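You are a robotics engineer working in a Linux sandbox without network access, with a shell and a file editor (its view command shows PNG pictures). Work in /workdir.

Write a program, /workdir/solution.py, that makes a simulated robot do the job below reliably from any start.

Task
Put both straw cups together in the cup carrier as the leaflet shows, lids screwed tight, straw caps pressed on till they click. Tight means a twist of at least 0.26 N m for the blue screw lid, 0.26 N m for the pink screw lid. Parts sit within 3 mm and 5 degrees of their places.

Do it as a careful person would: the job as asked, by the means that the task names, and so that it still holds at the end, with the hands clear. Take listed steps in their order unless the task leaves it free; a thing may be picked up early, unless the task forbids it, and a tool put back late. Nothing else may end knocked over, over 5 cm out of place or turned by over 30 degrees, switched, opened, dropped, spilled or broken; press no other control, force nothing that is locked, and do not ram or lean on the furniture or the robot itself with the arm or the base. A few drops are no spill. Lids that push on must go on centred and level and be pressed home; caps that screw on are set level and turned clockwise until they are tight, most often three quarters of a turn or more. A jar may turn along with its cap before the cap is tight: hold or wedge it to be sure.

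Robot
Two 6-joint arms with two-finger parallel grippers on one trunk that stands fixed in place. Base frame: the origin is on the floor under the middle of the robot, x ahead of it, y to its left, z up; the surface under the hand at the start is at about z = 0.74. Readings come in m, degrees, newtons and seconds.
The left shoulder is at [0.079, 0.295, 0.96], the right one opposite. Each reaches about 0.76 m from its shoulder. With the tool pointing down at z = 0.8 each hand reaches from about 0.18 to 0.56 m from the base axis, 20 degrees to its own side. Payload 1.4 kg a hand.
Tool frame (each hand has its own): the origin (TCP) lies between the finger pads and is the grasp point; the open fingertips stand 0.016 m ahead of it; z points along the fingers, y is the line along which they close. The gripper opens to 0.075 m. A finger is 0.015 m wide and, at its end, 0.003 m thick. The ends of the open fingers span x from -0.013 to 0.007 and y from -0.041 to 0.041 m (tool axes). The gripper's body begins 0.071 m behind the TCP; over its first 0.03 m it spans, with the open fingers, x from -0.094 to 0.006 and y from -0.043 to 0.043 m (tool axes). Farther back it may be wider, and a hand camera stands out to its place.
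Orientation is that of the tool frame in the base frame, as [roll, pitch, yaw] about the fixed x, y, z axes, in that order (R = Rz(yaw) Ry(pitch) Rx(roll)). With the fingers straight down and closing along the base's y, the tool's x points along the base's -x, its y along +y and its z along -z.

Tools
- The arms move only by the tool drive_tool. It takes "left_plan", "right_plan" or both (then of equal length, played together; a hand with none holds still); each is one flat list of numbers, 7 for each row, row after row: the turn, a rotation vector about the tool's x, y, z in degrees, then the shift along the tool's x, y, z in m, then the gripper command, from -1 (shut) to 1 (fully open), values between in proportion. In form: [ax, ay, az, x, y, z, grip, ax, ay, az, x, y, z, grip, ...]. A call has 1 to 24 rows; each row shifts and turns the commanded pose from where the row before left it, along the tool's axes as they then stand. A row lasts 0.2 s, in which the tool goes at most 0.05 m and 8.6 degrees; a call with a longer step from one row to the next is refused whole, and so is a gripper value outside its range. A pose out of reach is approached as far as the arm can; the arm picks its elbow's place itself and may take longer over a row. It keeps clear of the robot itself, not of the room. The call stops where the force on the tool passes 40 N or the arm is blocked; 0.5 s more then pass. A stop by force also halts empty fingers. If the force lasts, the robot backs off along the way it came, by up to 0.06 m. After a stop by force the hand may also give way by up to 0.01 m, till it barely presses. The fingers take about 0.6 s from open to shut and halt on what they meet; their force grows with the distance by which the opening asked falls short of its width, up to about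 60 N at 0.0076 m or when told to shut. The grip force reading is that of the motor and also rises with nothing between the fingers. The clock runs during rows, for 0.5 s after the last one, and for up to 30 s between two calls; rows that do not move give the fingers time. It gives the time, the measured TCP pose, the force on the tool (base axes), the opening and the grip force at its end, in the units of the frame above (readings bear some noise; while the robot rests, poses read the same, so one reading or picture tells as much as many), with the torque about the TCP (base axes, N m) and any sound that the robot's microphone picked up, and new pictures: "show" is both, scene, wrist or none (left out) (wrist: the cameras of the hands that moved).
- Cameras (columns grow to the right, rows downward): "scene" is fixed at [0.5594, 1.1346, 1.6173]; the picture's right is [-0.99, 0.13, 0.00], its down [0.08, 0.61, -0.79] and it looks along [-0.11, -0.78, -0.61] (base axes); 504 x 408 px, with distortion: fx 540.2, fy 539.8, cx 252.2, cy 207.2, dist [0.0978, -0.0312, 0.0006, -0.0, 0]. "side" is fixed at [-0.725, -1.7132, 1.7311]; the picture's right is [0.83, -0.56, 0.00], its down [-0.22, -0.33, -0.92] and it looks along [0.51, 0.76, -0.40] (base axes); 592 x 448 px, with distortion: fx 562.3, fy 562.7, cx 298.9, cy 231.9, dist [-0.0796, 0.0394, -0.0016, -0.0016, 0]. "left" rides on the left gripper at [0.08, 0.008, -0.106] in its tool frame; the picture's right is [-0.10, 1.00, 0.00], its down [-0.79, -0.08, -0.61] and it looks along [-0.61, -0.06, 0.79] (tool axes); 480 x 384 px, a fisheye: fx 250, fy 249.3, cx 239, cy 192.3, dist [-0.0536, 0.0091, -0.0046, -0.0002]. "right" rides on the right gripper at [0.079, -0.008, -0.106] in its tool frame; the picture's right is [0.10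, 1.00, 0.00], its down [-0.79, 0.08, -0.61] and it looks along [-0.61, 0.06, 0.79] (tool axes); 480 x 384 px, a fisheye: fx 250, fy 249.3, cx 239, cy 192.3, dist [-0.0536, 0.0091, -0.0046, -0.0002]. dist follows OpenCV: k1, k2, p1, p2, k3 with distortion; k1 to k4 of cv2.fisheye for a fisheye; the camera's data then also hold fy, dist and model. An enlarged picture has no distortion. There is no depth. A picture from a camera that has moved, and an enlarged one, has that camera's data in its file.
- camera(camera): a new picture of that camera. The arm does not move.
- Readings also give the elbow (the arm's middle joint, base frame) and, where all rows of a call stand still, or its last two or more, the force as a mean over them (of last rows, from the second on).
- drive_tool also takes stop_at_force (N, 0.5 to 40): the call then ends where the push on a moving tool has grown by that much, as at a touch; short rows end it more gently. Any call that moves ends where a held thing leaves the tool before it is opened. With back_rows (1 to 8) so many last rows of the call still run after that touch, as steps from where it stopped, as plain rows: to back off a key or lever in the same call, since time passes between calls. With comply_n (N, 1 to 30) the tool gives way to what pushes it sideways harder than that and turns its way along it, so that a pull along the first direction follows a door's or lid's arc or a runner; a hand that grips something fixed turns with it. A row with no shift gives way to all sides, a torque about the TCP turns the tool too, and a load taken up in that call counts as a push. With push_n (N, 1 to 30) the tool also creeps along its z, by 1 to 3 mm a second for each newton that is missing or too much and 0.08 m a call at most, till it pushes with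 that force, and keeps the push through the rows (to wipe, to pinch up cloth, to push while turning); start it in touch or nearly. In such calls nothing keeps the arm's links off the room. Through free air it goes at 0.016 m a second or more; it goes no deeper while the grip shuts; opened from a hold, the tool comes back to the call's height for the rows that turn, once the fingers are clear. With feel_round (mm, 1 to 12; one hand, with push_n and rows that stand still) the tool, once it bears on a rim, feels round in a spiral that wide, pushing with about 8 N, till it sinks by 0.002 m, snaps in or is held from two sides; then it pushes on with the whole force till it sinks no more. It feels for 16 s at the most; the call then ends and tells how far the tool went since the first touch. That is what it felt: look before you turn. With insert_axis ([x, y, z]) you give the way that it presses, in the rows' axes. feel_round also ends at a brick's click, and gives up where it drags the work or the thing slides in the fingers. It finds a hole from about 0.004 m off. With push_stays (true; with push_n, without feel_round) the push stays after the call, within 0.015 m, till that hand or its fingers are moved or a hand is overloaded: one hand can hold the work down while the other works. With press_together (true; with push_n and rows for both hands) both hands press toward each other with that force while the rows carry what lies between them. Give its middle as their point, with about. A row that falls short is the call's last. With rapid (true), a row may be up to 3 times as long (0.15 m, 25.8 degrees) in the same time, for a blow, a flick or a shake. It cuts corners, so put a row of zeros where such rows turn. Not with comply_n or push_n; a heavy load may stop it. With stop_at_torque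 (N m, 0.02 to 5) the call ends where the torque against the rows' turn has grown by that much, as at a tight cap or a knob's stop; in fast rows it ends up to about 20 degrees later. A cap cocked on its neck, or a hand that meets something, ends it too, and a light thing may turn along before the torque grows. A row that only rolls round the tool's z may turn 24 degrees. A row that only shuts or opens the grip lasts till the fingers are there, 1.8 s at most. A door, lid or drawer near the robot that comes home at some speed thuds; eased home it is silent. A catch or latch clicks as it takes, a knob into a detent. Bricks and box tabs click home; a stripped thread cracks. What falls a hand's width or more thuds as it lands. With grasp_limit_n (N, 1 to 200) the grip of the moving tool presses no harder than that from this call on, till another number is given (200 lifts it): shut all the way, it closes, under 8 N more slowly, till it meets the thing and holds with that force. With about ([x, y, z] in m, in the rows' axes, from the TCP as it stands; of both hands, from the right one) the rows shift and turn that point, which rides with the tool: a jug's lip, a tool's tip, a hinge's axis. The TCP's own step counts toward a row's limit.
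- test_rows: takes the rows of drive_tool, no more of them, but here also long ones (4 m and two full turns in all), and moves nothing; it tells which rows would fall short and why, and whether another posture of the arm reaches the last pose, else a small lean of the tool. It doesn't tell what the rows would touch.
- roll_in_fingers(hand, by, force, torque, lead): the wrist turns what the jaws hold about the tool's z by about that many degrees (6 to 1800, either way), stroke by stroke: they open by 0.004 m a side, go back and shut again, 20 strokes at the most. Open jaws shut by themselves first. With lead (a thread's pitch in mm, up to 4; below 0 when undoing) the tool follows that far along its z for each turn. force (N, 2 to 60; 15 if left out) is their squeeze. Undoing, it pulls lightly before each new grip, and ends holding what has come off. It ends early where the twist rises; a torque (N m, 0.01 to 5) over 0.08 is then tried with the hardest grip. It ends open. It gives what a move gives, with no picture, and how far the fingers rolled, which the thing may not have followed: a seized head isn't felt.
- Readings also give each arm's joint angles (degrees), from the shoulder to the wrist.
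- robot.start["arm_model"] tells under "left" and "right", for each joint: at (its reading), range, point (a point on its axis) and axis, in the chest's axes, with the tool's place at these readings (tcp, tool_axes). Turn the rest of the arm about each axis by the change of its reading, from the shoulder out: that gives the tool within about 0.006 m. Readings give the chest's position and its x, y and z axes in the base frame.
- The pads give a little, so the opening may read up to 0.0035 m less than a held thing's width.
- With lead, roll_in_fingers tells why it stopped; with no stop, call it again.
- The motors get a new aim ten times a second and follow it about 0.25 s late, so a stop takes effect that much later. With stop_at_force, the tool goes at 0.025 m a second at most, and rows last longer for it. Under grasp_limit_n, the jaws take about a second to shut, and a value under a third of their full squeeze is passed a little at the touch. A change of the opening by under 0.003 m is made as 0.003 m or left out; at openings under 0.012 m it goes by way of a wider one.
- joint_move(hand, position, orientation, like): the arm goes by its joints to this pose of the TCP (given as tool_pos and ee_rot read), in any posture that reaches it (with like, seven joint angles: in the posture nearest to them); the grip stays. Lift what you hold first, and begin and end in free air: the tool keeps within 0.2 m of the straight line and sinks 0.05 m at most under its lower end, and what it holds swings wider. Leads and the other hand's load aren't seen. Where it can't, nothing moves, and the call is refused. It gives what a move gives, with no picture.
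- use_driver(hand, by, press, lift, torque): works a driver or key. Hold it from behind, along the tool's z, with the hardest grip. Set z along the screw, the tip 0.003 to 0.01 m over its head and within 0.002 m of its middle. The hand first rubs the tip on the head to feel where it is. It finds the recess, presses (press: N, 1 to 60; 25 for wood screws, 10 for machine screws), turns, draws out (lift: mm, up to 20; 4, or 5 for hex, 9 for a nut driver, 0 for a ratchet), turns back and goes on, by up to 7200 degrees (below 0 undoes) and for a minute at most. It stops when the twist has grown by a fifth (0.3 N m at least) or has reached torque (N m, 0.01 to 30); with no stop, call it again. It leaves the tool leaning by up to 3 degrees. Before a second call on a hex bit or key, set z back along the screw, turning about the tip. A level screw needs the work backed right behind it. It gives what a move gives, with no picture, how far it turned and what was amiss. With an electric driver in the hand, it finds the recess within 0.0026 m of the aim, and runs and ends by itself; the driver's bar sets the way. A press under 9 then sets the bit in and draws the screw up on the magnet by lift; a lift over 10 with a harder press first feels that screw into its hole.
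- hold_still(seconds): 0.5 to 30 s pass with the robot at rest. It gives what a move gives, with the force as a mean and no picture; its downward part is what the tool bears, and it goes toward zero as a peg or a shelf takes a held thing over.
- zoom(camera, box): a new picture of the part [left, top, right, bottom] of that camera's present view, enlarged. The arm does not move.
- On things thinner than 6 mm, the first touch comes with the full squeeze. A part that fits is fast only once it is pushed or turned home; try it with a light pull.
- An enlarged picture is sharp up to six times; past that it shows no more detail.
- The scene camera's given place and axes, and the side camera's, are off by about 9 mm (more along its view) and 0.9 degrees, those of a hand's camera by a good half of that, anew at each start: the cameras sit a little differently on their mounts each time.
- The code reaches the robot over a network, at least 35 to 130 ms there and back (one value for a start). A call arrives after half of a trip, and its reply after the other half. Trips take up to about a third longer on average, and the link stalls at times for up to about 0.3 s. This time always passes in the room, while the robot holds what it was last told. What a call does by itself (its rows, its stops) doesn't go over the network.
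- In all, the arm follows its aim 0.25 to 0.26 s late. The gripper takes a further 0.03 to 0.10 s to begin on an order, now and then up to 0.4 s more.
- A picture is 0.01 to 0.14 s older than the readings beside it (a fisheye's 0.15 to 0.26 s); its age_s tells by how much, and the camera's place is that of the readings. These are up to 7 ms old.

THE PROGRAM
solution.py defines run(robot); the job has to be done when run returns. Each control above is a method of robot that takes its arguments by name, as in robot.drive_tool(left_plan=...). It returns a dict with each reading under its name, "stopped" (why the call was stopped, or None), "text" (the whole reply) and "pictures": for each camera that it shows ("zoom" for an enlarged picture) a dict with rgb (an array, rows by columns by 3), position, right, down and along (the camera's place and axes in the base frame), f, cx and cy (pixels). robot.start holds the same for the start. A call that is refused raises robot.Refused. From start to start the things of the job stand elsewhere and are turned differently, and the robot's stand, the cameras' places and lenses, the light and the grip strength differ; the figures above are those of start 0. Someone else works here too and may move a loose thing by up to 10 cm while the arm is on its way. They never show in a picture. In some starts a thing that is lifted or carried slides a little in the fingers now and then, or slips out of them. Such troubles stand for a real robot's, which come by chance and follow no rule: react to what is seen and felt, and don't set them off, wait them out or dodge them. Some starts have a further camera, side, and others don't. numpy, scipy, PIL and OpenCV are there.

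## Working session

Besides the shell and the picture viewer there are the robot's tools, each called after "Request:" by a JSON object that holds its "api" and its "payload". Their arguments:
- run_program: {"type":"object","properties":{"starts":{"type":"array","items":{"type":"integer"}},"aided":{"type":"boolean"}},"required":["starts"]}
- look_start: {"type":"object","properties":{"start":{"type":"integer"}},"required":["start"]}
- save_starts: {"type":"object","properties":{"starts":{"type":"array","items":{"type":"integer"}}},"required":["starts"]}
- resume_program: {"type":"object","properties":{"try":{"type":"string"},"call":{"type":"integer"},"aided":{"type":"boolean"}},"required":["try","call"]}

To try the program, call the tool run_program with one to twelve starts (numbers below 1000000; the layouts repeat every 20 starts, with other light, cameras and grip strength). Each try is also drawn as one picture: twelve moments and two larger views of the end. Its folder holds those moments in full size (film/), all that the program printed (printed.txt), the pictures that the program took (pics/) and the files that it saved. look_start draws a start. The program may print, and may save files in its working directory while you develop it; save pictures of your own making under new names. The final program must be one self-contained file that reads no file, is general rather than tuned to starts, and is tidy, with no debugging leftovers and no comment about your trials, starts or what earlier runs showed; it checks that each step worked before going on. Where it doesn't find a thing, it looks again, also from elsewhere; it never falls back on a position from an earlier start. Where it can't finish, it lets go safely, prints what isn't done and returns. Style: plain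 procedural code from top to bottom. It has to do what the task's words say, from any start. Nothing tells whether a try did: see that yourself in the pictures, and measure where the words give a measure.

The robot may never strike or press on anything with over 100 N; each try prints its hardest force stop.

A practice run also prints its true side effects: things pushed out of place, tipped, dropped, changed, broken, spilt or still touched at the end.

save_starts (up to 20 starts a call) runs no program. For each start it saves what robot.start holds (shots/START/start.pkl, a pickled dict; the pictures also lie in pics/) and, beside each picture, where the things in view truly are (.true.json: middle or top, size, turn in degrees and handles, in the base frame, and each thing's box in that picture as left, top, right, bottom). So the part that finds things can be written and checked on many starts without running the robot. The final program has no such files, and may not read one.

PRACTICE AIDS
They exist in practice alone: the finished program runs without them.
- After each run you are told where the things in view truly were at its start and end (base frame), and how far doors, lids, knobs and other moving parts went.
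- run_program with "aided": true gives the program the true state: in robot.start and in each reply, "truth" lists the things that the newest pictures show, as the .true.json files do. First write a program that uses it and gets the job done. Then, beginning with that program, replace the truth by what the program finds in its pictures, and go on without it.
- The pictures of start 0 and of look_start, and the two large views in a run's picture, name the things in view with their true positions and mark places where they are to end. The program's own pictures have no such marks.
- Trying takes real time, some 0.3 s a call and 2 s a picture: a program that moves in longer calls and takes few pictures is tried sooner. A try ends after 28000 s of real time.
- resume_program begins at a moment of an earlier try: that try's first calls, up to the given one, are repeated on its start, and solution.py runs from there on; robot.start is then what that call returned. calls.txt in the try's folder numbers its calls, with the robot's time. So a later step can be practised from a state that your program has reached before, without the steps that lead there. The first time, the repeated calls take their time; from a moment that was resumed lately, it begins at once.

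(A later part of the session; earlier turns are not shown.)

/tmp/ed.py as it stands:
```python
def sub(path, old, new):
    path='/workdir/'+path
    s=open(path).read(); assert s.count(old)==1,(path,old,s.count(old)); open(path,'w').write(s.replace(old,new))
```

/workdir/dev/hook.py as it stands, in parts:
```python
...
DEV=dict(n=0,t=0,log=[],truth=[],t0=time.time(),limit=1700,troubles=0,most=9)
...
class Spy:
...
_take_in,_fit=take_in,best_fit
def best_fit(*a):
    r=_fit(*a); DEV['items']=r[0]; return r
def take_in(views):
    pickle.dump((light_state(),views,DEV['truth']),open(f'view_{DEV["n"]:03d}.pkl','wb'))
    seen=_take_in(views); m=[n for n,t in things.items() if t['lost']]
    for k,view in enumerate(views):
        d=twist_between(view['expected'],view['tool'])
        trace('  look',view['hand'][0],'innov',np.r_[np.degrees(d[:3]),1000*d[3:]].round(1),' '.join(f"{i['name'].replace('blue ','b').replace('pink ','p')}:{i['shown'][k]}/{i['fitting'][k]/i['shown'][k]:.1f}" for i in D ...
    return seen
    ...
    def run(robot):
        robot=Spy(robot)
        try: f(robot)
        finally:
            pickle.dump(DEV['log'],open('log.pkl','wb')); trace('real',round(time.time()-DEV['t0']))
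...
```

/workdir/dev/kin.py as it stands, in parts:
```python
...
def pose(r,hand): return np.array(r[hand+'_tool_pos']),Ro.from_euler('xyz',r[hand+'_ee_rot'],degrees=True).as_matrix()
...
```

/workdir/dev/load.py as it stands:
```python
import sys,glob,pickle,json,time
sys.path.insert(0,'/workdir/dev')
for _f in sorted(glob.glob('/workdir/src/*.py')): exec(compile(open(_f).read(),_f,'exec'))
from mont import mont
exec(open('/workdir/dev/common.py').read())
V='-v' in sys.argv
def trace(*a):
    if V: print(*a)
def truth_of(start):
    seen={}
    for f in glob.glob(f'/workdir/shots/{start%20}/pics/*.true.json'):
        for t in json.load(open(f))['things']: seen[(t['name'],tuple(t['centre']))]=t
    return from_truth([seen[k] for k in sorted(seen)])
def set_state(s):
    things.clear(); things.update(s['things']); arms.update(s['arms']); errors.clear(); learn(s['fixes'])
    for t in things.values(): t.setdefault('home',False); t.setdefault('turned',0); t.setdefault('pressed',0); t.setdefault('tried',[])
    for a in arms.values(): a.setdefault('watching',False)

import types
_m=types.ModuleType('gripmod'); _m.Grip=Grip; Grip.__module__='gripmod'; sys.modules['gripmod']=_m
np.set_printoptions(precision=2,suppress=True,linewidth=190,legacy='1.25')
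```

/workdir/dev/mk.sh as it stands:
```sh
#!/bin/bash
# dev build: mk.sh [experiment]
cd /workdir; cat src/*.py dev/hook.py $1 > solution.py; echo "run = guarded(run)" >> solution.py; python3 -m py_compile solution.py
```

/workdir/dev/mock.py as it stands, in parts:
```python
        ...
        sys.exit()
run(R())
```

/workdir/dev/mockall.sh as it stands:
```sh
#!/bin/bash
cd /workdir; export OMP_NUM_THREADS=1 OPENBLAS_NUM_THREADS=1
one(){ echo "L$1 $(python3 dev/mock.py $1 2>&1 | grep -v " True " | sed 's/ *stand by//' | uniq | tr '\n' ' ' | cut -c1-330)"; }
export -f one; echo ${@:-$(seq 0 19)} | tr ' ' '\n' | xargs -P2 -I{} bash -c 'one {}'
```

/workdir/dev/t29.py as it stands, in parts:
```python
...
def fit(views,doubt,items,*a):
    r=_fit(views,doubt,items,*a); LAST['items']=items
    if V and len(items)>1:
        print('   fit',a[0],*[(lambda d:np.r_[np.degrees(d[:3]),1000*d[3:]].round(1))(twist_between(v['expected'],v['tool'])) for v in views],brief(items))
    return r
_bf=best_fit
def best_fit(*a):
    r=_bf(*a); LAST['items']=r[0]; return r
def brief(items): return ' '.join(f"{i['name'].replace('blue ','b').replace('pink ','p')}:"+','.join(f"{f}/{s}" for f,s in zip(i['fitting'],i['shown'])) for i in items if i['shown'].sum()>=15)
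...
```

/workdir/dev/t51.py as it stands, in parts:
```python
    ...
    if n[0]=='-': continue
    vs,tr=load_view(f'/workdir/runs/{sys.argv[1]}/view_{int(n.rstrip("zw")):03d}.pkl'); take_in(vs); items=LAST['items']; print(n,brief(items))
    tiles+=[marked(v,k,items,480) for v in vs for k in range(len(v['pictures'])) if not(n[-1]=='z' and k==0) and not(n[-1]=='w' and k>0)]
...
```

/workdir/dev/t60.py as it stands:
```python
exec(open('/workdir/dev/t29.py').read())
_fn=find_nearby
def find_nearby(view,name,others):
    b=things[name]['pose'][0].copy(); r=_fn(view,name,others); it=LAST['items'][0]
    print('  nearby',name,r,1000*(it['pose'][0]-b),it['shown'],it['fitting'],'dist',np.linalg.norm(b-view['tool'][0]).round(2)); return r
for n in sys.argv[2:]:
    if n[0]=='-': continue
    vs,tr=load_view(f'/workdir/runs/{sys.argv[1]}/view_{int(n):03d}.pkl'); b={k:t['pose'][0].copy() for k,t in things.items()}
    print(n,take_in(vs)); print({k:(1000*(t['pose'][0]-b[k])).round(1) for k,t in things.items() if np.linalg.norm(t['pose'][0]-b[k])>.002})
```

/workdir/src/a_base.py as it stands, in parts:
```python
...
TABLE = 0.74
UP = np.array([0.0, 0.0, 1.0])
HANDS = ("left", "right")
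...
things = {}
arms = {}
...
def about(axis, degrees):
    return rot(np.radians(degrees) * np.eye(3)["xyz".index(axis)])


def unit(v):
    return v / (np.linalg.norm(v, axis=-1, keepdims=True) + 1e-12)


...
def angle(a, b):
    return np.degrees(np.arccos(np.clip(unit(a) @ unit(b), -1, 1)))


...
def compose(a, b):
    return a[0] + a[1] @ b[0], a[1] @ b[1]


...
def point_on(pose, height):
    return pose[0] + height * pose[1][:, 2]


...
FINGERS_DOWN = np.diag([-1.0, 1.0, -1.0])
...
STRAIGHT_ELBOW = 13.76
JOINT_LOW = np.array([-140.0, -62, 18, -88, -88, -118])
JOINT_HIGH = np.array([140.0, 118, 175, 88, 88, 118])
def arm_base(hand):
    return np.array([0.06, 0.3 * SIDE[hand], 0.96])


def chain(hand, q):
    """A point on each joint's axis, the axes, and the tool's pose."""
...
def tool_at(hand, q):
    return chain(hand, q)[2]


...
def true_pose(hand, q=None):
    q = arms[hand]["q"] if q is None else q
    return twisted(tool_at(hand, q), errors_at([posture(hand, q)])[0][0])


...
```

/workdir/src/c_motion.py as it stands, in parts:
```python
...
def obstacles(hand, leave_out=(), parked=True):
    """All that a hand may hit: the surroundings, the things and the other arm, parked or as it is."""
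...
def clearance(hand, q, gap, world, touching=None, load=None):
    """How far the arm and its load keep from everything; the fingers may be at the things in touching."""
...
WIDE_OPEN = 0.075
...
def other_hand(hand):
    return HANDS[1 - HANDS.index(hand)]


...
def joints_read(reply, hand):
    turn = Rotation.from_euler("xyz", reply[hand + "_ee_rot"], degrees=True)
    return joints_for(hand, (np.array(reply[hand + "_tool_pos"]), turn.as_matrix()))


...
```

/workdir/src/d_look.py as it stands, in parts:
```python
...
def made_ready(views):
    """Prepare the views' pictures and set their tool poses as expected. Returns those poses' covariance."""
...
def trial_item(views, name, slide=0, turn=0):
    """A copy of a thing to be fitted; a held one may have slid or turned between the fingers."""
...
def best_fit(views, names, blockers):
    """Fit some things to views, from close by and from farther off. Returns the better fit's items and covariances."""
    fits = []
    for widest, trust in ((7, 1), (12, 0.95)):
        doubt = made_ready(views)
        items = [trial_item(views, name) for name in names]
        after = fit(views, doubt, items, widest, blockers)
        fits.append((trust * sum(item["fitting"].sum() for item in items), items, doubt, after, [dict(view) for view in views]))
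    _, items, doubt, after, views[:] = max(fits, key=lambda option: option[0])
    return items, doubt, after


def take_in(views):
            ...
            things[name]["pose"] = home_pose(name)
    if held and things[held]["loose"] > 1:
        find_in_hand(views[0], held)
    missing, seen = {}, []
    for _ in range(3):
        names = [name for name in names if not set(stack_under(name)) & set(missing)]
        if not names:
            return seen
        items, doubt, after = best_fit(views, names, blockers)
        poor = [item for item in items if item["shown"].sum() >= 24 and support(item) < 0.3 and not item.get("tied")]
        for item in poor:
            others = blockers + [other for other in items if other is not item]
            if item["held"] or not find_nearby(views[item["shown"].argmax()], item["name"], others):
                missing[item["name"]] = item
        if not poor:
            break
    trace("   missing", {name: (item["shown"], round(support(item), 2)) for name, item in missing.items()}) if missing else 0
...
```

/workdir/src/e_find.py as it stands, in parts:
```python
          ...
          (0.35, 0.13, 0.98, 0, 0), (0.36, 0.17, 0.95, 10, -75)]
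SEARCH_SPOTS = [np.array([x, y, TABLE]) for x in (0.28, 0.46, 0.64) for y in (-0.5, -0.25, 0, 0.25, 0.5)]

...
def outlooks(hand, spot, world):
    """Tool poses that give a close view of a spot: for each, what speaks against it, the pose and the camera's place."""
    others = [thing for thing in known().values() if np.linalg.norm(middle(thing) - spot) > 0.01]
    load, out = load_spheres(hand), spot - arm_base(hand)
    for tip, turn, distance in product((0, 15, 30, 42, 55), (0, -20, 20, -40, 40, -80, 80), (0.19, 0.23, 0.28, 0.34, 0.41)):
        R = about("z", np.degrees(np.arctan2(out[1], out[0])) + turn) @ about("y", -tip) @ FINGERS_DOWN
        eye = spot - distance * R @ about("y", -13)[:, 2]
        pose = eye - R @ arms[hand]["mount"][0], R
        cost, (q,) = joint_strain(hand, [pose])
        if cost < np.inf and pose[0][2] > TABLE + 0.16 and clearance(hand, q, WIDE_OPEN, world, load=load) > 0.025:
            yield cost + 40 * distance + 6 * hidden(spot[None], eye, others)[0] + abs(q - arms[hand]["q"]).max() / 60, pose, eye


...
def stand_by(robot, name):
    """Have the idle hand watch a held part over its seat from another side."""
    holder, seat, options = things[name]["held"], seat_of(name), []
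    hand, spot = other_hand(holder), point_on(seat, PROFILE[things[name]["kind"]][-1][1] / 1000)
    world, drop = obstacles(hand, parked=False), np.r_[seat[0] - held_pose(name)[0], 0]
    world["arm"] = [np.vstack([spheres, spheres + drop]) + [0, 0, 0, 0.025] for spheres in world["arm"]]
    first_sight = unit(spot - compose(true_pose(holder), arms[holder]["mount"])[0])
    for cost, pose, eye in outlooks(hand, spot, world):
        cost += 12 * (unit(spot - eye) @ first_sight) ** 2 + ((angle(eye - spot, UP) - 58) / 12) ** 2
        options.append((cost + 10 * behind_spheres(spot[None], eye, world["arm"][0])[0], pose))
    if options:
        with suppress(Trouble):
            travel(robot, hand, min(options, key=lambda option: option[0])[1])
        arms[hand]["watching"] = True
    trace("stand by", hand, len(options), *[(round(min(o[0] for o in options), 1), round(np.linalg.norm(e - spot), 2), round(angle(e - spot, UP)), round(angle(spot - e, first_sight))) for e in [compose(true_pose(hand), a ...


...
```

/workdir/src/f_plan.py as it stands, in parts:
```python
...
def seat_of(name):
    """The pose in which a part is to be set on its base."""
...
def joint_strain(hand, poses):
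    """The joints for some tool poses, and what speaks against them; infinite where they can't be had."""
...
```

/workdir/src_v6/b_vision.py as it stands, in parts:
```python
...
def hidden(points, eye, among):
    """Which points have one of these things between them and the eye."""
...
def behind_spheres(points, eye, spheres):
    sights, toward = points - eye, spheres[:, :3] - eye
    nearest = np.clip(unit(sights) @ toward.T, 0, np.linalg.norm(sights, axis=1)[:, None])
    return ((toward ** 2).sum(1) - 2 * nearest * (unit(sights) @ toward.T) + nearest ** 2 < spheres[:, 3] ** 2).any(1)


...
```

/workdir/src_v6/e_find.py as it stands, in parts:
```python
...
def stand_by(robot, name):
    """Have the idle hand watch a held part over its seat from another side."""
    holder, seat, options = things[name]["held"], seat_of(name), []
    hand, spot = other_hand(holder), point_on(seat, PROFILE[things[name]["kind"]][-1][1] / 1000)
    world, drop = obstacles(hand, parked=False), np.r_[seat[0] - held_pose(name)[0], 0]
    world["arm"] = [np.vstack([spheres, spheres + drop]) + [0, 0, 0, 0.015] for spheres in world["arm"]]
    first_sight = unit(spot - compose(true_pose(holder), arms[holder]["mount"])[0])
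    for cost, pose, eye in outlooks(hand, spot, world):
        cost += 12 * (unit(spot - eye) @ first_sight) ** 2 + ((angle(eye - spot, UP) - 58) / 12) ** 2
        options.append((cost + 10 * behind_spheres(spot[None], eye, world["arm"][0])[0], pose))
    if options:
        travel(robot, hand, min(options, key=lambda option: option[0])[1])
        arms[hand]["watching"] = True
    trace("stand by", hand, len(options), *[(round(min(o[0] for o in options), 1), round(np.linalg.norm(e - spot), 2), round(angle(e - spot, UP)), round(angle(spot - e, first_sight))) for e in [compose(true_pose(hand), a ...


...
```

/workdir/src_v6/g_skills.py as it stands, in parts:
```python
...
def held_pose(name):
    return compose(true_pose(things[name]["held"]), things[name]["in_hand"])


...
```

```bash
cd /workdir; export OMP_NUM_THREADS=1 OPENBLAS_NUM_THREADS=1; python3 - <<'P'
exec(open('/tmp/ed.py').read())
sub('src/d_look.py','''    """Fit some things to views, from close by and from farther off. Returns the better fit's items and covariances."""
    fits = []
    for widest, trust in ((7, 1), (12, 0.95)):
        doubt = made_ready(views)
        items = [trial_item(views, name) for name in names]
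        after = fit(views, doubt, items, widest, blockers)
        fits.append((trust * sum(item["fitting"].sum() for item in items), items, doubt, after, [dict(view) for view in views]))
    _, items, doubt, after, views[:] = max(fits, key=lambda option: option[0])
    return items, doubt, after
''','''    """Fit things to views, seeking narrowly and widely. Returns the better fit's views, items and covariances."""
    fits = []
    for widest, trust in ((7, 1), (12, 0.95)):
        doubt = made_ready(views)
        trials, items = [dict(view) for view in views], [trial_item(views, name) for name in names]
        after = fit(trials, doubt, items, widest, blockers)
        fits.append((trust * sum(item["fitting"].sum() for item in items), trials, items, doubt, after))
    return max(fits, key=lambda option: option[0])[1:]
''')
sub('src/d_look.py','items, doubt, after = best_fit(views, names, blockers)','views, items, doubt, after = best_fit(views, names, blockers)')
sub('dev/hook.py',"r=_fit(*a); DEV['items']=r[0]; return r","r=_fit(*a); DEV['views'],DEV['items']=r[:2]; return r")
sub('dev/hook.py',"for k,view in enumerate(views):","for k,view in enumerate(DEV['views']):")
sub('dev/t29.py',"r=_bf(*a); LAST['items']=r[0]; return r","r=_bf(*a); LAST['views'],LAST['items']=r[:2]; return r")
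sub('dev/t51.py',"items=LAST['items'];","items=LAST['items']; vs=LAST['views'];")
P
python3 dev/t60.py 025_start54 173 315; python3 dev/t60.py 025_start65 581; time dev/mockall.sh
```

```text
  nearby pink basket False [38.14 -7.18  0.04] [62] [34] dist 0.56
173 ['carrier', 'stand', 'blue basket', 'blue cap', 'pink lid', 'pink cap', 'blue bumper', 'blue straw', 'pink straw', 'blue cup', 'pink cup']
{'pink cap': array([ 5.4,  1. , -0. ])}
315 ['carrier', 'stand', 'pink lid', 'pink cap', 'blue bumper', 'blue straw', 'pink bumper', 'pink straw', 'pink cup', 'blue lid', 'pink basket']
{'pink bumper': array([1.1, 1.7, 0. ])}
581 ['carrier', 'stand', 'blue cap', 'blue bumper', 'blue cup']
{'blue cap': array([-3.7,  1.6, -0. ]), 'pink lid': array([-1.5, -1.3, -0.1]), 'pink straw': array([-1.5, -1.3, -0.1])}
L1  right 19 (13.7, 0.28, 68, 82)  left 18 (13.4, 0.28, 68, 85)  right 43 (11.7, 0.23, 68, 81)  right 17 (13.8, 0.28, 68, 81)  left 38 (11.7, 0.23, 68, 80)  right 18 (13.7, 0.28, 68, 82) Both cups are together. 
L0  right 16 (13.7, 0.28, 68, 80)  left 21 (13.6, 0.28, 68, 85)  right 16 (13.3, 0.28, 68, 93)  left 17 (13.7, 0.28, 68, 83)  right 31 (11.6, 0.23, 68, 80)  left 17 (13.7, 0.28, 68, 84) Both cups are together. 
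L2  left 19 (13.7, 0.28, 68, 85)  left 16 (13.9, 0.28, 68, 79)  right 13 (15.0, 0.34, 55, 94)  left 20 (13.7, 0.28, 68, 85)  left 31 (10.8, 0.23, 55, 87)  left 15 (13.6, 0.28, 68, 84) Both cups are together. 
L3  right 15 (14.0, 0.28, 68, 76)  right 10 (17.1, 0.34, 68, 71)  right 14 (15.0, 0.34, 55, 91)  right 16 (13.6, 0.28, 68, 82)  left 18 (14.0, 0.28, 55, 107)  right 10 (14.3, 0.28, 68, 74) Both cups are together. 
L4  left 18 (16.1, 0.28, 68, 69)  left 19 (14.7, 0.28, 68, 73)  right 16 (15.8, 0.28, 55, 120)  left 18 (13.7, 0.28, 68, 85)  left 32 (14.4, 0.28, 55, 107)  left 19 (14.2, 0.28, 68, 77) Both cups are together. 
L5  left 17 (14.1, 0.28, 68, 77)  left 16 (14.4, 0.28, 68, 83)  right 16 (13.3, 0.28, 68, 92)  left 16 (13.7, 0.28, 68, 82)  left 28 (12.3, 0.23, 68, 76)  left 15 (14.4, 0.28, 68, 75) Both cups are together. 
L6  left 21 (13.9, 0.28, 68, 82)  left 19 (14.4, 0.28, 68, 76)  right 0  left 18 (14.5, 0.28, 68, 74)  left 39 (12.0, 0.23, 68, 80)  left 19 (14.0, 0.28, 68, 80) Both cups are together. 
L7  right 19 (13.6, 0.28, 68, 86)  left 20 (13.8, 0.28, 68, 83)  right 1 (34.8, 0.41, 68, 52)  left 17 (13.8, 0.28, 68, 79)  right 13 (15.0, 0.34, 55, 94)  left 19 (14.5, 0.28, 68, 73) Both cups are together. 
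L8  right 15 (13.7, 0.28, 68, 91)  right 17 (13.5, 0.28, 68, 89)  right 21 (14.6, 0.28, 68, 108)  left 12 (13.7, 0.28, 68, 82)  left 20 (13.3, 0.28, 68, 87)  right 18 (13.9, 0.28, 68, 77) Both cups are together. 
L9  left 20 (13.7, 0.28, 68, 88)  left 18 (13.8, 0.28, 68, 80)  left 1 (36.6, 0.41, 68, 58)  left 19 (14.4, 0.28, 68, 74)  left 21 (13.3, 0.28, 68, 90)  left 17 (13.7, 0.28, 68, 81) Both cups are together. 
L10  right 15 (14.3, 0.28, 68, 86)  left 16 (13.6, 0.28, 68, 82)  right 21 (14.1, 0.28, 68, 104)  right 16 (14.2, 0.28, 68, 88)  left 18 (13.4, 0.28, 68, 95)  right 17 (13.7, 0.28, 68, 82) Both cups are together. 
L11  left 19 (13.5, 0.28, 68, 93)  left 16 (14.1, 0.28, 68, 89)  right 23 (14.6, 0.28, 55, 113)  right 18 (13.9, 0.28, 68, 77)  left 39 (11.3, 0.23, 68, 87)  right 17 (13.6, 0.28, 68, 80) Both cups are together. 
L12  left 19 (14.8, 0.28, 68, 71)  left 16 (14.5, 0.28, 68, 75)  right 0  left 18 (14.4, 0.28, 68, 74)  right 6 (14.2, 0.28, 68, 96)  left 17 (14.0, 0.28, 68, 80) Both cups are together. 
L13  right 15 (13.4, 0.28, 68, 87)  left 14 (14.3, 0.28, 68, 85)  right 17 (13.6, 0.28, 68, 98)  left 19 (13.7, 0.28, 68, 83)  left 14 (13.8, 0.28, 68, 80)  left 16 (14.2, 0.28, 68, 88) Both cups are together. 
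L14  left 18 (14.0, 0.28, 68, 77)  left 16 (14.4, 0.28, 68, 84)  right 19 (13.6, 0.28, 68, 100)  left 17 (13.7, 0.28, 68, 82)  left 5 (17.3, 0.34, 68, 78)  left 15 (14.4, 0.28, 68, 74) Both cups are together. 
L15  right 18 (13.8, 0.28, 68, 81)  right 19 (13.7, 0.28, 68, 87)  right 20 (13.9, 0.28, 68, 100)  right 19 (13.7, 0.28, 68, 83)  left 15 (14.3, 0.28, 55, 113)  right 19 (14.4, 0.28, 68, 75) Both cups are together. 
L16  left 18 (13.5, 0.28, 68, 83)  left 17 (14.0, 0.28, 68, 78)  right 21 (13.7, 0.28, 68, 99)  right 19 (13.7, 0.28, 68, 81)  left 35 (11.8, 0.23, 68, 80)  left 16 (13.7, 0.28, 68, 82) Both cups are together. 
L17  left 18 (13.6, 0.28, 68, 88)  left 18 (14.0, 0.28, 68, 78)  right 23 (14.7, 0.28, 55, 114)  right 17 (13.9, 0.28, 68, 78)  right 38 (11.7, 0.23, 68, 80)  left 18 (13.8, 0.28, 68, 81) Both cups are together. 
L18  left 16 (13.6, 0.28, 68, 81)  left 18 (14.0, 0.28, 68, 77)  right 39 (11.7, 0.23, 68, 80)  right 17 (13.7, 0.28, 68, 81)  left 1 (35.2, 0.41, 68, 56)  left 17 (13.7, 0.28, 68, 82) Both cups are together. 
L19  left 18 (13.5, 0.28, 68, 83)  left 17 (14.0, 0.28, 68, 78)  right 17 (15.1, 0.34, 55, 94)  right 19 (13.7, 0.28, 68, 81)  left 35 (11.8, 0.23, 68, 81)  left 16 (13.7, 0.28, 68, 82) Both cups are together. 
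real	4m21.472s
user	8m18.882s
sys	0m2.572s
```

```bash
cd /workdir; export OMP_NUM_THREADS=1 OPENBLAS_NUM_THREADS=1; python3 - <<'P'
exec(open('/tmp/ed.py').read())
sub('src/e_find.py','''+ [0, 0, 0, 0.025] for spheres in world["arm"]]''','''+ [0, 0, 0, 0.015] for spheres in world["arm"]]''')
sub('src/e_find.py','''        if cost < np.inf and pose[0][2] > TABLE + 0.16 and clearance(hand, q, WIDE_OPEN, world, load=load) > 0.025:
            yield cost + 40 * distance + 6 * hidden(spot[None], eye, others)[0] + abs(q - arms[hand]["q"]).max() / 60, pose, eye
''','''        room = clearance(hand, q, WIDE_OPEN, world, load=load) if cost < np.inf and pose[0][2] > TABLE + 0.16 else 0
        if room > 0.025:
            cost += 40 * distance + 500 * max(0, 0.037 - room) + 6 * hidden(spot[None], eye, others)[0]
            yield cost + abs(q - arms[hand]["q"]).max() / 60, pose, eye
''')
P
time dev/mockall.sh 6 7 9 12 18 3
```

```text
L6  left 21 (13.9, 0.28, 68, 82)  left 21 (14.4, 0.28, 68, 76)  right 0  left 22 (14.5, 0.28, 68, 74)  left 42 (12.0, 0.23, 68, 80)  left 22 (14.0, 0.28, 68, 80) Both cups are together. 
L7  right 19 (13.6, 0.28, 68, 86)  left 21 (13.8, 0.28, 68, 83)  right 3 (24.2, 0.34, 68, 56)  left 21 (13.8, 0.28, 68, 79)  right 15 (14.9, 0.28, 68, 94)  left 22 (14.5, 0.28, 68, 73) Both cups are together. 
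L9  left 23 (13.7, 0.28, 68, 88)  left 18 (13.8, 0.28, 68, 80)  left 2 (26.6, 0.41, 68, 58)  left 23 (14.4, 0.28, 68, 74)  left 24 (13.3, 0.28, 68, 90)  left 19 (13.7, 0.28, 68, 81) Both cups are together. 
L12  left 20 (14.8, 0.28, 68, 71)  left 19 (14.5, 0.28, 68, 75)  right 0  left 22 (14.4, 0.28, 68, 74)  right 8 (14.2, 0.28, 68, 96)  left 20 (14.0, 0.28, 68, 80) Both cups are together. 
L18  left 19 (13.6, 0.28, 68, 81)  left 19 (14.0, 0.28, 68, 77)  right 42 (11.7, 0.23, 68, 80)  right 19 (13.7, 0.28, 68, 81)  left 1 (35.2, 0.41, 68, 56)  left 19 (13.7, 0.28, 68, 82) Both cups are together. 
L3  right 16 (14.0, 0.28, 68, 76)  right 12 (17.1, 0.34, 68, 71)  right 15 (15.0, 0.34, 55, 91)  right 16 (13.6, 0.28, 68, 82)  left 19 (14.0, 0.28, 55, 107)  right 12 (14.3, 0.28, 68, 74) Both cups are together. 
real	1m28.342s
user	2m40.227s
sys	0m0.659s
```

```bash
cd /workdir; export OMP_NUM_THREADS=1 OPENBLAS_NUM_THREADS=1; sed -i 's/JOINT_LOW = np.array(\[-140.0, -62,/JOINT_LOW = np.array([-140.0, -88,/' src/a_base.py; sed -i 's/for e in \[compose(true_pose(hand), arms\[hand\]\["mount"\])\[0\]\] if options\])/for e in [compose(true_pose(hand), arms[hand]["mount"])[0]] if options], arms[hand]["q"].round())/' src/e_find.py; for l in 6 12 9 18 7; do echo $l; done | xargs -P2 -I{} bash -c 'python3 dev/mock.py {} | grep "stand by" | sed -n "3p;5p" | sed "s/^/L{}/"'; python3 - <<'P'
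exec(open('/workdir/dev/load.py').read())
L=pickle.load(open('/workdir/runs/024_start52/log.pkl','rb'))
for n,name,r,aims in L:
    if 686<=n<=690 and name=='drive_tool':
        q=joints_read(r,'right'); print(n,q,chain('right',q)[0][2:5].round(3).tolist(),tool_at('right',q)[0],[v for k,v in r.items() if 'reach' in k])
for f in sorted(glob.glob('/workdir/runs/02*/log.pkl')):
    L=pickle.load(open(f,'rb')); Q=[(joints_read(r,h)) for n,name,r,a in L if name=='drive_tool' for h in HANDS]
    q=min(Q,key=lambda q:q[1]); print(f[-20:],q.round(),chain('left',q)[0][2].round(3))
P
```

```text
L6      stand by right 0 [-40.  -5. 100.  70.   0.   0.]
L6      stand by left 42 (12.0, 0.23, 68, 80) [-66.   5. 109.  12.   1.   1.]
L12      stand by right 0 [-40.  -5. 100.  70.   0.   0.]
L12      stand by right 10 (14.2, 0.28, 68, 96) [-26. -47. 132.  61.  47.  49.]
L9      stand by left 2 (26.6, 0.41, 68, 58) [-10.  10.  81.  82. -55. -81.]
L9      stand by left 24 (13.3, 0.28, 68, 90) [-45.  -7. 116.  16.   1.   1.]
L18      stand by right 42 (11.7, 0.23, 68, 80) [ 31.   3. 109.  16.  24.  18.]
L18      stand by left 1 (35.2, 0.41, 68, 56) [ -1.  12.  78.  79. -54. -77.]
L7      stand by right 3 (24.2, 0.34, 68, 56) [ -0.  -4. 101.  74.  54.  79.]
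L7      stand by right 16 (14.7, 0.28, 68, 94) [ 35. -50. 138.  38.  -3.  -2.]
686 [-39.62  -4.5   99.71  70.33   1.53  -1.82] [[0.059, -0.3, 1.223], [0.252, -0.459, 1.261], [0.266, -0.47, 1.189]] [ 0.27 -0.47  1.02] []
687 [-39.62  -4.5   99.71  70.33   1.53  -1.82] [[0.059, -0.3, 1.223], [0.252, -0.459, 1.261], [0.266, -0.47, 1.189]] [ 0.27 -0.47  1.02] []
688 [ 11.52 -61.29 137.93  50.5    5.72   0.47] [[-0.147, -0.342, 1.087], [0.073, -0.297, 1.202], [0.13, -0.286, 1.157]] [ 0.23 -0.25  1.02] ["row 11 (row 11: the arm would meet the robot's body; short by 0.008 m and 3.0 degrees)"]
/020_start45/log.pkl [ 40.  -7. 104.  69.  -1.   0.] [0.05 0.29 1.22]
/021_start42/log.pkl [ 34.  -7. 111.  35.  -5.   1.] [0.05 0.29 1.22]
/021_start53/log.pkl [-40.  -8. 102.  71.  -2.   4.] [0.05 0.31 1.22]
/022_start53/log.pkl [ 24. -14. 107.  48.  20.  27.] [0.02 0.28 1.22]
/023_start63/log.pkl [ 38.  -6. 100.  73.   2.   1.] [0.06 0.3  1.22]
/023_start67/log.pkl [ 23. -24. 129.  29.  33.  28.] [-0.02  0.27  1.2 ]
/024_start51/log.pkl [-21. -16. 123.  29. -33. -25.] [0.01 0.32 1.21]
/024_start52/log.pkl [ 11. -61. 138.  50.   6.   1.] [-0.15  0.26  1.09]
/025_start54/log.pkl [ 12. -17. 121.  28.  34.  24.] [0.   0.29 1.21]
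/025_start65/log.pkl [ 10. -22. 125.  26.  30.  26.] [-0.02  0.29  1.21]
```

```bash
cd /workdir; export OMP_NUM_THREADS=1 OPENBLAS_NUM_THREADS=1; sed -i 's/JOINT_LOW = np.array(\[-140.0, -88,/JOINT_LOW = np.array([-140.0, -62,/' src/a_base.py; python3 - <<'P'
s=open('/workdir/dev/mock.py').read()
s=s.replace("run(R())","""_sb=stand_by
def stand_by(robot,name):
    if '-s' in sys.argv and 'cap' in name and not things[name]['on']: pickle.dump((things,arms,name),open(f'/tmp/sb_{sys.argv[1]}_{name[0]}.pkl','wb'))
    return _sb(robot,name)
run(R())""")
open('/workdir/dev/mock.py','w').write(s)
P
for l in 6 12 9 18 7 14; do echo $l; done | xargs -P2 -I{} bash -c 'python3 dev/mock.py {} -s >/dev/null'
cat > dev/t64.py <<'P'
exec(open('/workdir/dev/load.py').read())
for f in sorted(glob.glob('/tmp/sb_*.pkl')):
    T,A,name=pickle.load(open(f,'rb')); things.clear(); things.update(T); arms.update(A)
    holder,seat=things[name]['held'],seat_of(name); hand,spot=other_hand(holder),point_on(seat,.024)
    world,drop=obstacles(hand,parked=False),np.r_[seat[0]-held_pose(name)[0],0]
    world["arm"]=[np.vstack([s,s+drop])+[0,0,0,.015] for s in world["arm"]]
    fs=unit(spot-compose(true_pose(holder),arms[holder]["mount"])[0]); out=spot-arm_base(hand); res=[]
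    for tip,turn,d,aside in product((0,15,30,42,55,65),range(-100,101,10),(.19,.23,.28,.34,.41),(0,-20,20)):
        R=about('z',np.degrees(np.arctan2(out[1],out[0]))+turn)@about('y',-tip)@FINGERS_DOWN
        eye=spot-d*R@about('x',aside)@about('y',-13)[:,2]; pose=eye-R@arms[hand]['mount'][0],R
        c,(q,)=joint_strain(hand,[pose])
        if c<np.inf and pose[0][2]>TABLE+.16:
            room=clearance(hand,q,WIDE_OPEN,world)
            if room>.025: res.append((round(c+40*d+500*max(0,.037-room)+12*(unit(spot-eye)@fs)**2+((angle(eye-spot,UP)-58)/12)**2+10*behind_spheres(spot[None],eye,world['arm'][0])[0],1),tip,turn,d,aside,round(room*1000)))
    res.sort()
    print(f[8:],holder,spot,arms[holder]['q'].round(),'fingers',true_pose(holder)[1][:,2]); print('    ',[r for r in res if r[4]==0][:3]); print('    ',res[:3])
P
python3 dev/t64.py
```

```text
12_b.pkl left [ 0.34 -0.11  0.92] [-74.  48.  66.  65.  50. -91.] fingers [ 0.74  0.2  -0.64]
     [(25.4, 55, 50, 0.28, 0, 27)]
     [(16.3, 55, 20, 0.28, -20, 40), (16.3, 55, 30, 0.28, -20, 45), (16.3, 55, 40, 0.28, -20, 53)]
12_p.pkl left [ 0.35 -0.21  0.92] [-60.  33.  85.   6.   0.   0.] fingers [ 0.41 -0.71 -0.57]
     [(13.3, 55, 20, 0.28, 0, 38), (14.0, 42, 10, 0.34, 0, 68), (14.3, 42, 0, 0.34, 0, 64)]
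     [(12.5, 42, 10, 0.28, -20, 42), (12.8, 30, 10, 0.28, -20, 40), (13.2, 55, 0, 0.28, -20, 43)]
14_b.pkl left [ 0.45 -0.06  0.92] [-42.  18. 116. -19.  -3.  -1.] fingers [ 0.64 -0.64 -0.42]
     [(12.7, 55, 20, 0.28, 0, 37), (13.7, 42, 10, 0.34, 0, 68), (13.9, 42, 0, 0.34, 0, 59)]
     [(11.8, 42, 0, 0.28, -20, 44), (12.2, 55, -10, 0.28, -20, 41), (12.7, 30, 0, 0.28, -20, 45)]
14_p.pkl right [ 0.46 -0.16  0.92] [ 43.  25. 138. -73. -73.   0.] fingers [ 0.87 -0.5   0.  ]
     [(16.2, 42, -30, 0.34, 0, 44), (16.2, 55, -40, 0.34, 0, 63), (16.5, 55, -30, 0.34, 0, 51)]
     [(13.7, 55, -30, 0.28, 20, 41), (14.7, 42, 0, 0.34, 20, 47), (15.2, 42, -10, 0.34, 20, 62)]
18_b.pkl left [0.45 0.04 0.92] [-13.  44.  73.  65. -50.  87.] fingers [-0.2  -0.74 -0.64]
     [(10.4, 55, 0, 0.23, 0, 53), (10.4, 55, 10, 0.23, 0, 58), (10.5, 55, 20, 0.23, 0, 62)]
     [(9.6, 55, 10, 0.19, -20, 36), (10.2, 55, 0, 0.19, -20, 34), (10.4, 55, 0, 0.23, 0, 53)]
18_p.pkl right [ 0.45 -0.06  0.92] [ 53.  46.  69.  73. -49.  78.] fingers [ 0.54 -0.54 -0.64]
     [(31.9, 65, 10, 0.41, 0, 46), (32.3, 65, 0, 0.41, 0, 41), (32.7, 65, 20, 0.41, 0, 41)]
     [(19.1, 55, -30, 0.34, 20, 51), (20.3, 65, -30, 0.34, 20, 43), (20.5, 65, -50, 0.28, 20, 39)]
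6_b.pkl left [ 0.35 -0.1   0.92] [-73.  47.  69.  63.  50. -92.] fingers [ 0.74  0.2  -0.64]
     [(24.2, 55, 50, 0.28, 0, 27)]
     [(16.3, 55, 20, 0.28, -20, 40), (16.3, 55, 30, 0.28, -20, 45), (16.3, 55, 40, 0.28, -20, 53)]
6_p.pkl right [ 0.3  -0.19  0.92] [-10.  17. 117.  72.  44. -55.] fingers [-0.2   0.74 -0.64]
     [(10.2, 55, -10, 0.23, 0, 69), (10.2, 55, 0, 0.23, 0, 65), (10.4, 55, 10, 0.23, 0, 60)]
     [(9.3, 55, 10, 0.19, 20, 36), (9.3, 55, 20, 0.19, 20, 36), (9.9, 55, -50, 0.19, -20, 41)]
7_b.pkl left [ 0.37 -0.01  0.92] [-68.  43.  79.  70.  54. -76.] fingers [ 0.71  0.41 -0.57]
     [(22.8, 65, 50, 0.28, 0, 29), (22.9, 55, 40, 0.34, 0, 32), (24.1, 42, 40, 0.34, 0, 33)]
     [(16.2, 55, 50, 0.28, -20, 59), (16.4, 55, 40, 0.28, -20, 50), (16.5, 55, 30, 0.28, -20, 44)]
7_p.pkl left [ 0.37 -0.11  0.92] [-51.  16. 119. -20.  -8.  -4.] fingers [ 0.45 -0.79 -0.42]
     [(12.8, 55, 10, 0.28, 0, 40), (13.7, 42, 0, 0.34, 0, 72), (13.7, 55, 0, 0.28, 0, 34)]
     [(11.4, 42, -20, 0.28, -20, 38), (12.0, 42, -10, 0.28, -20, 49), (12.3, 30, -20, 0.28, -20, 39)]
9_b.pkl right [ 0.35 -0.12  0.92] [ 60.  27. 102.  68. -48.  68.] fingers [ 0.54 -0.54 -0.64]
     [(21.5, 55, -50, 0.34, 0, 48), (21.9, 65, -50, 0.34, 0, 52), (23.0, 65, -50, 0.28, 0, 27)]
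     [(16.1, 55, -40, 0.28, 20, 40), (17.5, 65, -40, 0.28, 20, 41), (17.8, 42, -30, 0.28, 20, 35)]
9_p.pkl right [ 0.45 -0.07  0.92] [ 25.   4. 128. -11.  18.  10.] fingers [ 0.61  0.61 -0.5 ]
     [(11.9, 55, 0, 0.28, 0, 38), (12.3, 55, -10, 0.28, 0, 44), (13.5, 55, -20, 0.28, 0, 52)]
     [(11.4, 42, 20, 0.28, 20, 37), (11.6, 42, 10, 0.28, 20, 44), (11.9, 55, 0, 0.28, 0, 38)]
```

```bash
cd /workdir; export OMP_NUM_THREADS=1 OPENBLAS_NUM_THREADS=1; python3 - <<'P'
exec(open('/tmp/ed.py').read())
sub('src/e_find.py','''    for tip, turn, distance in product((0, 15, 30, 42, 55), (0, -20, 20, -40, 40, -80, 80), (0.19, 0.23, 0.28, 0.34, 0.41)):
        R = about("z", np.degrees(np.arctan2(out[1], out[0])) + turn) @ about("y", -tip) @ FINGERS_DOWN
        eye = spot - distance * R @ about("y", -13)[:, 2]
''','''    for tip, turn, aside, distance in product(*OUTLOOKS):
        R = about("z", np.degrees(np.arctan2(out[1], out[0])) + turn) @ about("y", -tip) @ FINGERS_DOWN
        eye = spot - distance * R @ about("x", aside) @ about("y", -13)[:, 2]
''')
sub('src/e_find.py','''            yield cost + abs(q - arms[hand]["q"]).max() / 60, pose, eye''','''            yield cost + abs(aside) / 10 + abs(q - arms[hand]["q"]).max() / 60, pose, eye''')
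sub('src/e_find.py','''SEARCH_SPOTS =''','''# The ways to look at a spot: tip outward, turn, how far to one side it shows, and distance.
OUTLOOKS = (0, 15, 30, 42, 55), (0, -20, 20, -40, 40, -80, 80), (0, -20, 20), (0.19, 0.23, 0.28, 0.34, 0.41)
SEARCH_SPOTS =''')
sub('src/e_find.py',''' if options], arms[hand]["q"].round())''',''' if options])''')
P
time dev/mockall.sh 6 7 9 12 18 15 17 14; cat dev/e14.py; cat dev/brief.sh
```

```text
L6  left 67 (13.9, 0.28, 68, 82)  left 66 (14.4, 0.28, 68, 76)  right 13 (19.1, 0.28, 70, 61)  left 71 (14.5, 0.28, 68, 74)  left 122 (12.0, 0.23, 68, 80)  left 67 (14.0, 0.28, 68, 80) Both cups are together. 
L7  right 62 (13.6, 0.28, 68, 86)  left 67 (13.8, 0.28, 68, 83)  right 18 (19.4, 0.28, 70, 63)  left 67 (13.8, 0.28, 68, 79)  right 73 (14.5, 0.28, 58, 97)  left 71 (14.5, 0.28, 68, 73) Both cups are together. 
L9  left 71 (13.7, 0.28, 68, 88)  left 59 (13.8, 0.28, 68, 80)  left 14 (19.2, 0.28, 70, 64)  left 73 (14.4, 0.28, 68, 74)  left 78 (13.3, 0.28, 68, 90)  left 64 (13.7, 0.28, 68, 81) Both cups are together. 
L12  left 64 (14.8, 0.28, 68, 71)  left 56 (14.5, 0.28, 68, 75)  right 12 (19.1, 0.28, 70, 61)  left 72 (14.4, 0.28, 68, 74)  right 34 (14.2, 0.28, 68, 96)  left 60 (14.0, 0.28, 68, 80) Both cups are together. 
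L18  left 62 (13.6, 0.28, 68, 81)  left 60 (14.0, 0.28, 68, 77)  right 125 (11.7, 0.23, 68, 80)  right 65 (13.7, 0.28, 68, 81)  left 8 (23.8, 0.28, 70, 61)  left 66 (13.7, 0.28, 68, 82) Both cups are together. 
L15  right 63 (13.8, 0.28, 68, 81)  right 62 (13.7, 0.28, 68, 87)  right 76 (13.9, 0.28, 68, 100)  right 70 (13.7, 0.28, 68, 83)  left 86 (14.3, 0.28, 55, 113)  right 61 (14.4, 0.28, 68, 75) Both cups are together. 
L17  left 63 (13.6, 0.28, 68, 88)  left 62 (14.0, 0.28, 68, 78)  right 97 (14.7, 0.28, 68, 97)  right 65 (13.9, 0.28, 68, 78)  right 127 (11.7, 0.23, 68, 80)  left 69 (13.8, 0.28, 68, 81) Both cups are together. 
L14  left 60 (14.0, 0.28, 68, 77)  left 47 (14.4, 0.28, 68, 84)  right 72 (13.6, 0.28, 68, 100)  left 66 (13.7, 0.28, 68, 82)  left 21 (17.3, 0.34, 68, 78)  left 51 (14.4, 0.28, 68, 74) Both cups are together. 
def run(robot):
    go_on(robot,'/workdir/runs/021_start53/state_454.pkl',['blue straw','pink cap'])
#!/bin/bash
for r in "$@"; do echo == $r; X='cand|  look |in hand [bp]|nudge|truth|STATE|turned|stand by|align|entering|down|wring|press|stroke [0-9]{3} |screw|tightening|click|settled\? [a-z]* (bumper|cup|basket|lid)' W=110 /workdir/dev/log.sh $r; grep -E "^\[[0-9]+ [0-9]+s\] align" /workdir/runs/$r/printed.txt | awk '{k=$4" "$5; n[k]++} END{for(k in n) printf "%s:%d  ",k,n[k]; print ""}'; done
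real	1m45.705s
user	3m23.466s
sys	0m1.008s
```

```bash
cd /workdir; dev/mk.sh; nproc
```

```text
2
```

Request:
{"api": "run_program", "payload": {"starts": [46,57], "aided": true}}

```text
start 46: the program crashed; ended at 711 s after 590 calls; force stops 0; side effects: none; picture: runs/026_start46/film.png
truly, at the start (base frame, m): cup carrier middle [0.32, -0.143, 0.748], turned -121.0 degrees; blue bumper middle [0.503, 0.133, 0.756], turned 116.0 degrees; blue cup middle [0.614, -0.022, 0.787], turned -85.0 degrees; fruit basket middle [0.304, 0.034, 0.779], turned -144.0 degrees; blue straw middle [0.532, -0.097, 0.81], turned 0.0 degrees; pink bumper middle [0.428, -0.318, 0.756], turned 32.0 degrees; pink cup middle [0.568, -0.269, 0.787], turned 7.0 degrees; fruit basket middle [0.467, -0.232, 0.779], turned -71.0 degrees; pink straw middle [0.532, -0.157, 0.81], turned 0.0 degrees; blue screw lid middle [0.41, 0.145, 0.755], turned 66.0 degrees; blue straw cap middle [0.59, 0.068, 0.749], turned -8.0 degrees; pink screw lid middle [0.613, -0.427, 0.755], turned 53.0 degrees; pink straw cap middle [0.487, -0.493, 0.749], turned -83.0 degrees; straw stand middle [0.532, -0.127, 0.76], turned -90.0 degrees
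truly, at the end (base frame, m): cup carrier middle [0.319, -0.143, 0.748], turned -121.0 degrees; blue bumper middle [0.349, -0.102, 0.761], turned 71.0 degrees; blue cup middle [0.349, -0.102, 0.796], turned -101.0 degrees; fruit basket middle [0.304, 0.034, 0.779], turned -144.0 degrees; blue straw middle [0.532, -0.097, 0.81], turned 0.0 degrees; pink bumper middle [0.296, -0.189, 0.761], turned 123.0 degrees; pink cup middle [0.563, -0.269, 0.787], turned 5.0 degrees; fruit basket middle [0.467, -0.232, 0.779], turned -71.0 degrees; pink straw middle [0.532, -0.157, 0.81], turned 0.0 degrees; blue screw lid middle [0.41, 0.145, 0.755], turned 66.0 degrees; blue straw cap middle [0.59, 0.068, 0.749], turned -8.0 degrees; pink screw lid middle [0.613, -0.427, 0.755], turned 53.0 degrees; pink straw cap middle [0.487, -0.493, 0.749], turned -83.0 degrees; alarm clock middle [0.777, 0.361, 0.816], turned -102.0 degrees; paperweight middle [0.78, 0.72, 0.771], turned -78.0 degrees
d:53/0.6 bbasket:135/0.9 pcap:30/0.4 pstraw:20/0.9 LOST ['pink cup']
[578 698s]   look l innov [ 0.  -0.1 -0.   0.2  0.1  0.4] carrier:275/0.9 stand:40/0.8 bbasket:44/0.7 blid:105/0.9 bcap:36/0.9 pbasket:252/0.9 bbumper:59/0.3 pbumper:61/0.5 bcup:110/0.8 LOST ['pink cup']
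[581 702s]   look l innov [-0.  -0.   0.  -0.1  0.   0.1] stand:47/0.6 bcap:32/0.9 LOST ['pink cup']
[584 705s]    missing {'blue basket': (array([75]), 0.28)}
[584 705s]   look l innov [-0.1  0.1 -0.1  0.   0.8 -0. ] carrier:31/0.7 stand:100/0.6 blid:128/0.9 bcap:16/0.8 plid:113/0.3 bstraw:81/0.7 pstraw:82/0.5 LOST ['pink cup']
[587 708s]   look l innov [-0.  -0.1  0.1 -0.4  0.6  0.2] carrier:177/0.7 bbasket:130/0.5 blid:83/0.8 bcap:15/0.8 pbasket:118/0.5 plid:97/0.5 pcap:70/0.8 bbumper:60/0.5 pbumper:108/0.8 pstraw:65/0.8 bcup:113/0.7 LOST ['pink cup']
[590 711s]   look l innov [0. 0. 0. 0. 0. 0.]  LOST ['pink cup']
pink cup: the pink cup is nowhere to be seen
[590 711s] real 2108
Traceback (most recent call last):
  File "solution.py", line 2306, in run
    try: f(robot)
         ~^^^^^^^
  File "solution.py", line 2248, in run
    if BASE[name] in ["carrier", *done] and persist(robot, name, advance):
                                            ~~~~~~~^^^^^^^^^^^^^^^^^^^^^^
  File "solution.py", line 2219, in persist
    recover(robot, name)
    ~~~~~~~^^^^^^^^^^^^^
  File "solution.py", line 2318, in recover
    DEV['troubles']+=1; return _recover(robot,name)
                               ~~~~~~~~^^^^^^^^^^^^
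  File "solution.py", line 2157, in recover
    set_gap(robot, hand, max(arms[hand]["gap"], opening(part["kind"])))
    ~~~~~~~^^^^^^^^^^^^^^^^^^^^^^^^^^^^^^^^^^^^^^^^^^^^^^^^^^^^^^^^^^^^
  File "solution.py", line 967, in set_gap
    send(robot, {hand: []}, rows)
    ~~~~^^^^^^^^^^^^^^^^^^^^^^^^^
  File "solution.py", line 857, in send
    reply = robot.drive_tool(**{hand + "_plan": rows_through(series[first:first + 25], arms[hand]["grip"])
  File "solution.py", line 2285, in call
    if DEV['t']>DEV['limit'] or DEV['troubles']>DEV['most']: raise RuntimeError('dev limit')
                                                             ^^^^^^^^^^^^^^^^^^^^^^^^^^^^^^^
RuntimeError: dev limit

start 57: the program ran to its end; ended at 875 s after 726 calls; force stops 0; side effects: none; picture: runs/026_start57/film.png
truly, at the start (base frame, m): cup carrier middle [0.391, -0.022, 0.748], turned -38.0 degrees; blue bumper middle [0.606, 0.084, 0.756], turned 77.0 degrees; blue cup middle [0.367, 0.38, 0.787], turned -1.0 degrees; fruit basket middle [0.453, 0.263, 0.779], turned 139.0 degrees; blue straw middle [0.58, -0.066, 0.81], turned 14.0 degrees; pink bumper middle [0.453, -0.466, 0.756], turned 65.0 degrees; pink cup middle [0.409, -0.319, 0.787], turned -85.0 degrees; fruit basket middle [0.486, -0.312, 0.779], turned -37.0 degrees; pink straw middle [0.595, -0.124, 0.81], turned 14.0 degrees; blue screw lid middle [0.372, 0.144, 0.755], turned -65.0 degrees; blue straw cap middle [0.534, 0.248, 0.749], turned -159.0 degrees; pink screw lid middle [0.685, -0.341, 0.755], turned 82.0 degrees; pink straw cap middle [0.432, -0.191, 0.749], turned -48.0 degrees; straw stand middle [0.587, -0.095, 0.76], turned -76.0 degrees
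truly, at the end (base frame, m): cup carrier middle [0.391, -0.022, 0.748], turned -38.0 degrees; blue bumper middle [0.352, 0.011, 0.761], turned 51.0 degrees; blue cup middle [0.351, 0.011, 0.796], turned 175.0 degrees; fruit basket middle [0.351, 0.012, 0.812], turned -30.0 degrees; blue straw middle [0.351, 0.012, 0.842], turned 33.0 degrees; pink bumper middle [0.434, -0.052, 0.761], turned 110.0 degrees; pink cup middle [0.434, -0.052, 0.796], turned -178.0 degrees; fruit basket middle [0.435, -0.052, 0.812], turned -127.0 degrees; pink straw middle [0.434, -0.052, 0.842], turned 26.0 degrees; blue screw lid middle [0.351, 0.011, 0.846], turned 57.0 degrees; blue straw cap middle [0.351, 0.011, 0.903], turned 134.0 degrees; pink screw lid middle [0.434, -0.052, 0.846], turned -108.0 degrees; pink straw cap middle [0.434, -0.052, 0.903], turned 75.0 degrees
 0.54 0.23] 1.0 0.4
[696 832s] click Grip(hand='right', height=0.013, tilt=10, skew=0) (0.13969580303779427, 30)
[701 845s]   look r innov [-0.1 -0.2 -0.   1.7 -0.4 -0.5] carrier:259/0.9 stand:157/0.7 bbumper:61/0.3 pbumper:95/0.4 pcup:65/1.0 blid:72/0.9 plid:179/0.9 pstraw:15/0.9 bcap:23/1.0 pcap:55/0.9 
[703 847s]   look r innov [ 0.   0.  -0.1 -0.1 -0.1 -0.5] carrier:226/1.0 stand:101/0.9 bbumper:59/0.3 pbumper:57/0.3 blid:77/1.0 plid:73/0.9 bcap:28/1.0 pcap:24/1.0 
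[705 854s] stand by left 69 (13.8, 0.28, 68, 81)
[709 854s]    in hand pink cap 0.67 [24] -0.005 0
[709 854s]   look r innov [ 0.2  0.   0.1  0.3 -0.3 -0.2] carrier:226/1.0 stand:114/0.9 bbumper:59/0.3 pbumper:56/0.5 blid:77/1.0 plid:132/0.9 pstraw:21/0.7 bcap:28/1.0 pcap:22/0.8 
[709 854s]   look l innov [ 0.2 -0.1 -0.1  0.3  0.8 -0.5] carrier:11/0.9 stand:114/0.9 pcup:20/0.5 blid:27/1.0 plid:156/0.9 pstraw:49/0.9 bcap:29/1.0 pcap:31/0.8 
[709 854s] align pink cap [-0.86  0.25  0.27] 1.0 in hand [-0.15  0.22  9.1 ]
        truth pink screw lid [0.434, -0.052] z0.831 yaw -109 t0 | pink straw [0.435, -0.052] z0.777 yaw 26 t0 | pink straw cap [0.434, -0.052] z0.892 yaw 75 t0
[710 856s]    nudge [ 0.6  -1.14  7.23] [0.16 0.   0.   0.   0.   0.  ]
[715 857s]   look r innov [ 0.1 -0.   0.1  0.4 -0.   0.8] carrier:224/1.0 stand:114/1.0 bbumper:57/0.3 pbumper:55/0.4 blid:74/1.0 plid:137/0.8 pstraw:37/0.9 bcap:26/1.0 pcap:20/0.8 
[715 857s]   look l innov [-0.  -0.  -0.1 -0.   0.5 -0.1] carrier:11/0.8 stand:114/0.9 pcup:20/0.5 blid:27/1.0 plid:156/1.0 pstraw:79/0.7 bcap:29/1.0 pcap:32/0.8 
[715 857s] align pink cap [-0.22  0.1   7.99] 0.3 in hand [-0.11  0.22  9.03]
        truth pink screw lid [0.434, -0.052] z0.831 yaw -109 t0 | pink straw [0.434, -0.051] z0.777 yaw 26 t1 | pink straw cap [0.436, -0.051] z0.9 yaw 75 t1
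[717 862s]    TEXT heard: snap
[717 862s]    press 12 [ 1.6  1.9 11.6]
[724 866s]   look r innov [-0.   0.   0.3 -0.2  0.1 -0.4] carrier:224/1.0 stand:113/0.9 bbumper:56/0.3 pbumper:53/0.4 blid:72/0.9 plid:134/0.9 bcap:23/1.0 pcap:55/0.9 
[724 866s]   look l innov [ 0.   0.1 -0.1 -0.1  1.1  1. ] carrier:11/0.7 stand:106/0.9 pcup:20/0.6 blid:30/1.0 plid:143/1.0 pstraw:43/0.8 bcap:29/1.0 pcap:75/0.9 
[724 866s] STATE pink cap False
        truth pink straw cap [0.434, -0.052] z0.891 yaw 75 t0
[724 866s] settled? pink cap [-0.12  0.06 -0.02] 0.0 0.3
[724 866s] STATE pink cap True
        truth pink straw cap [0.434, -0.052] z0.891 yaw 75 t0
Both cups are together.
[726 875s] real 3810
```

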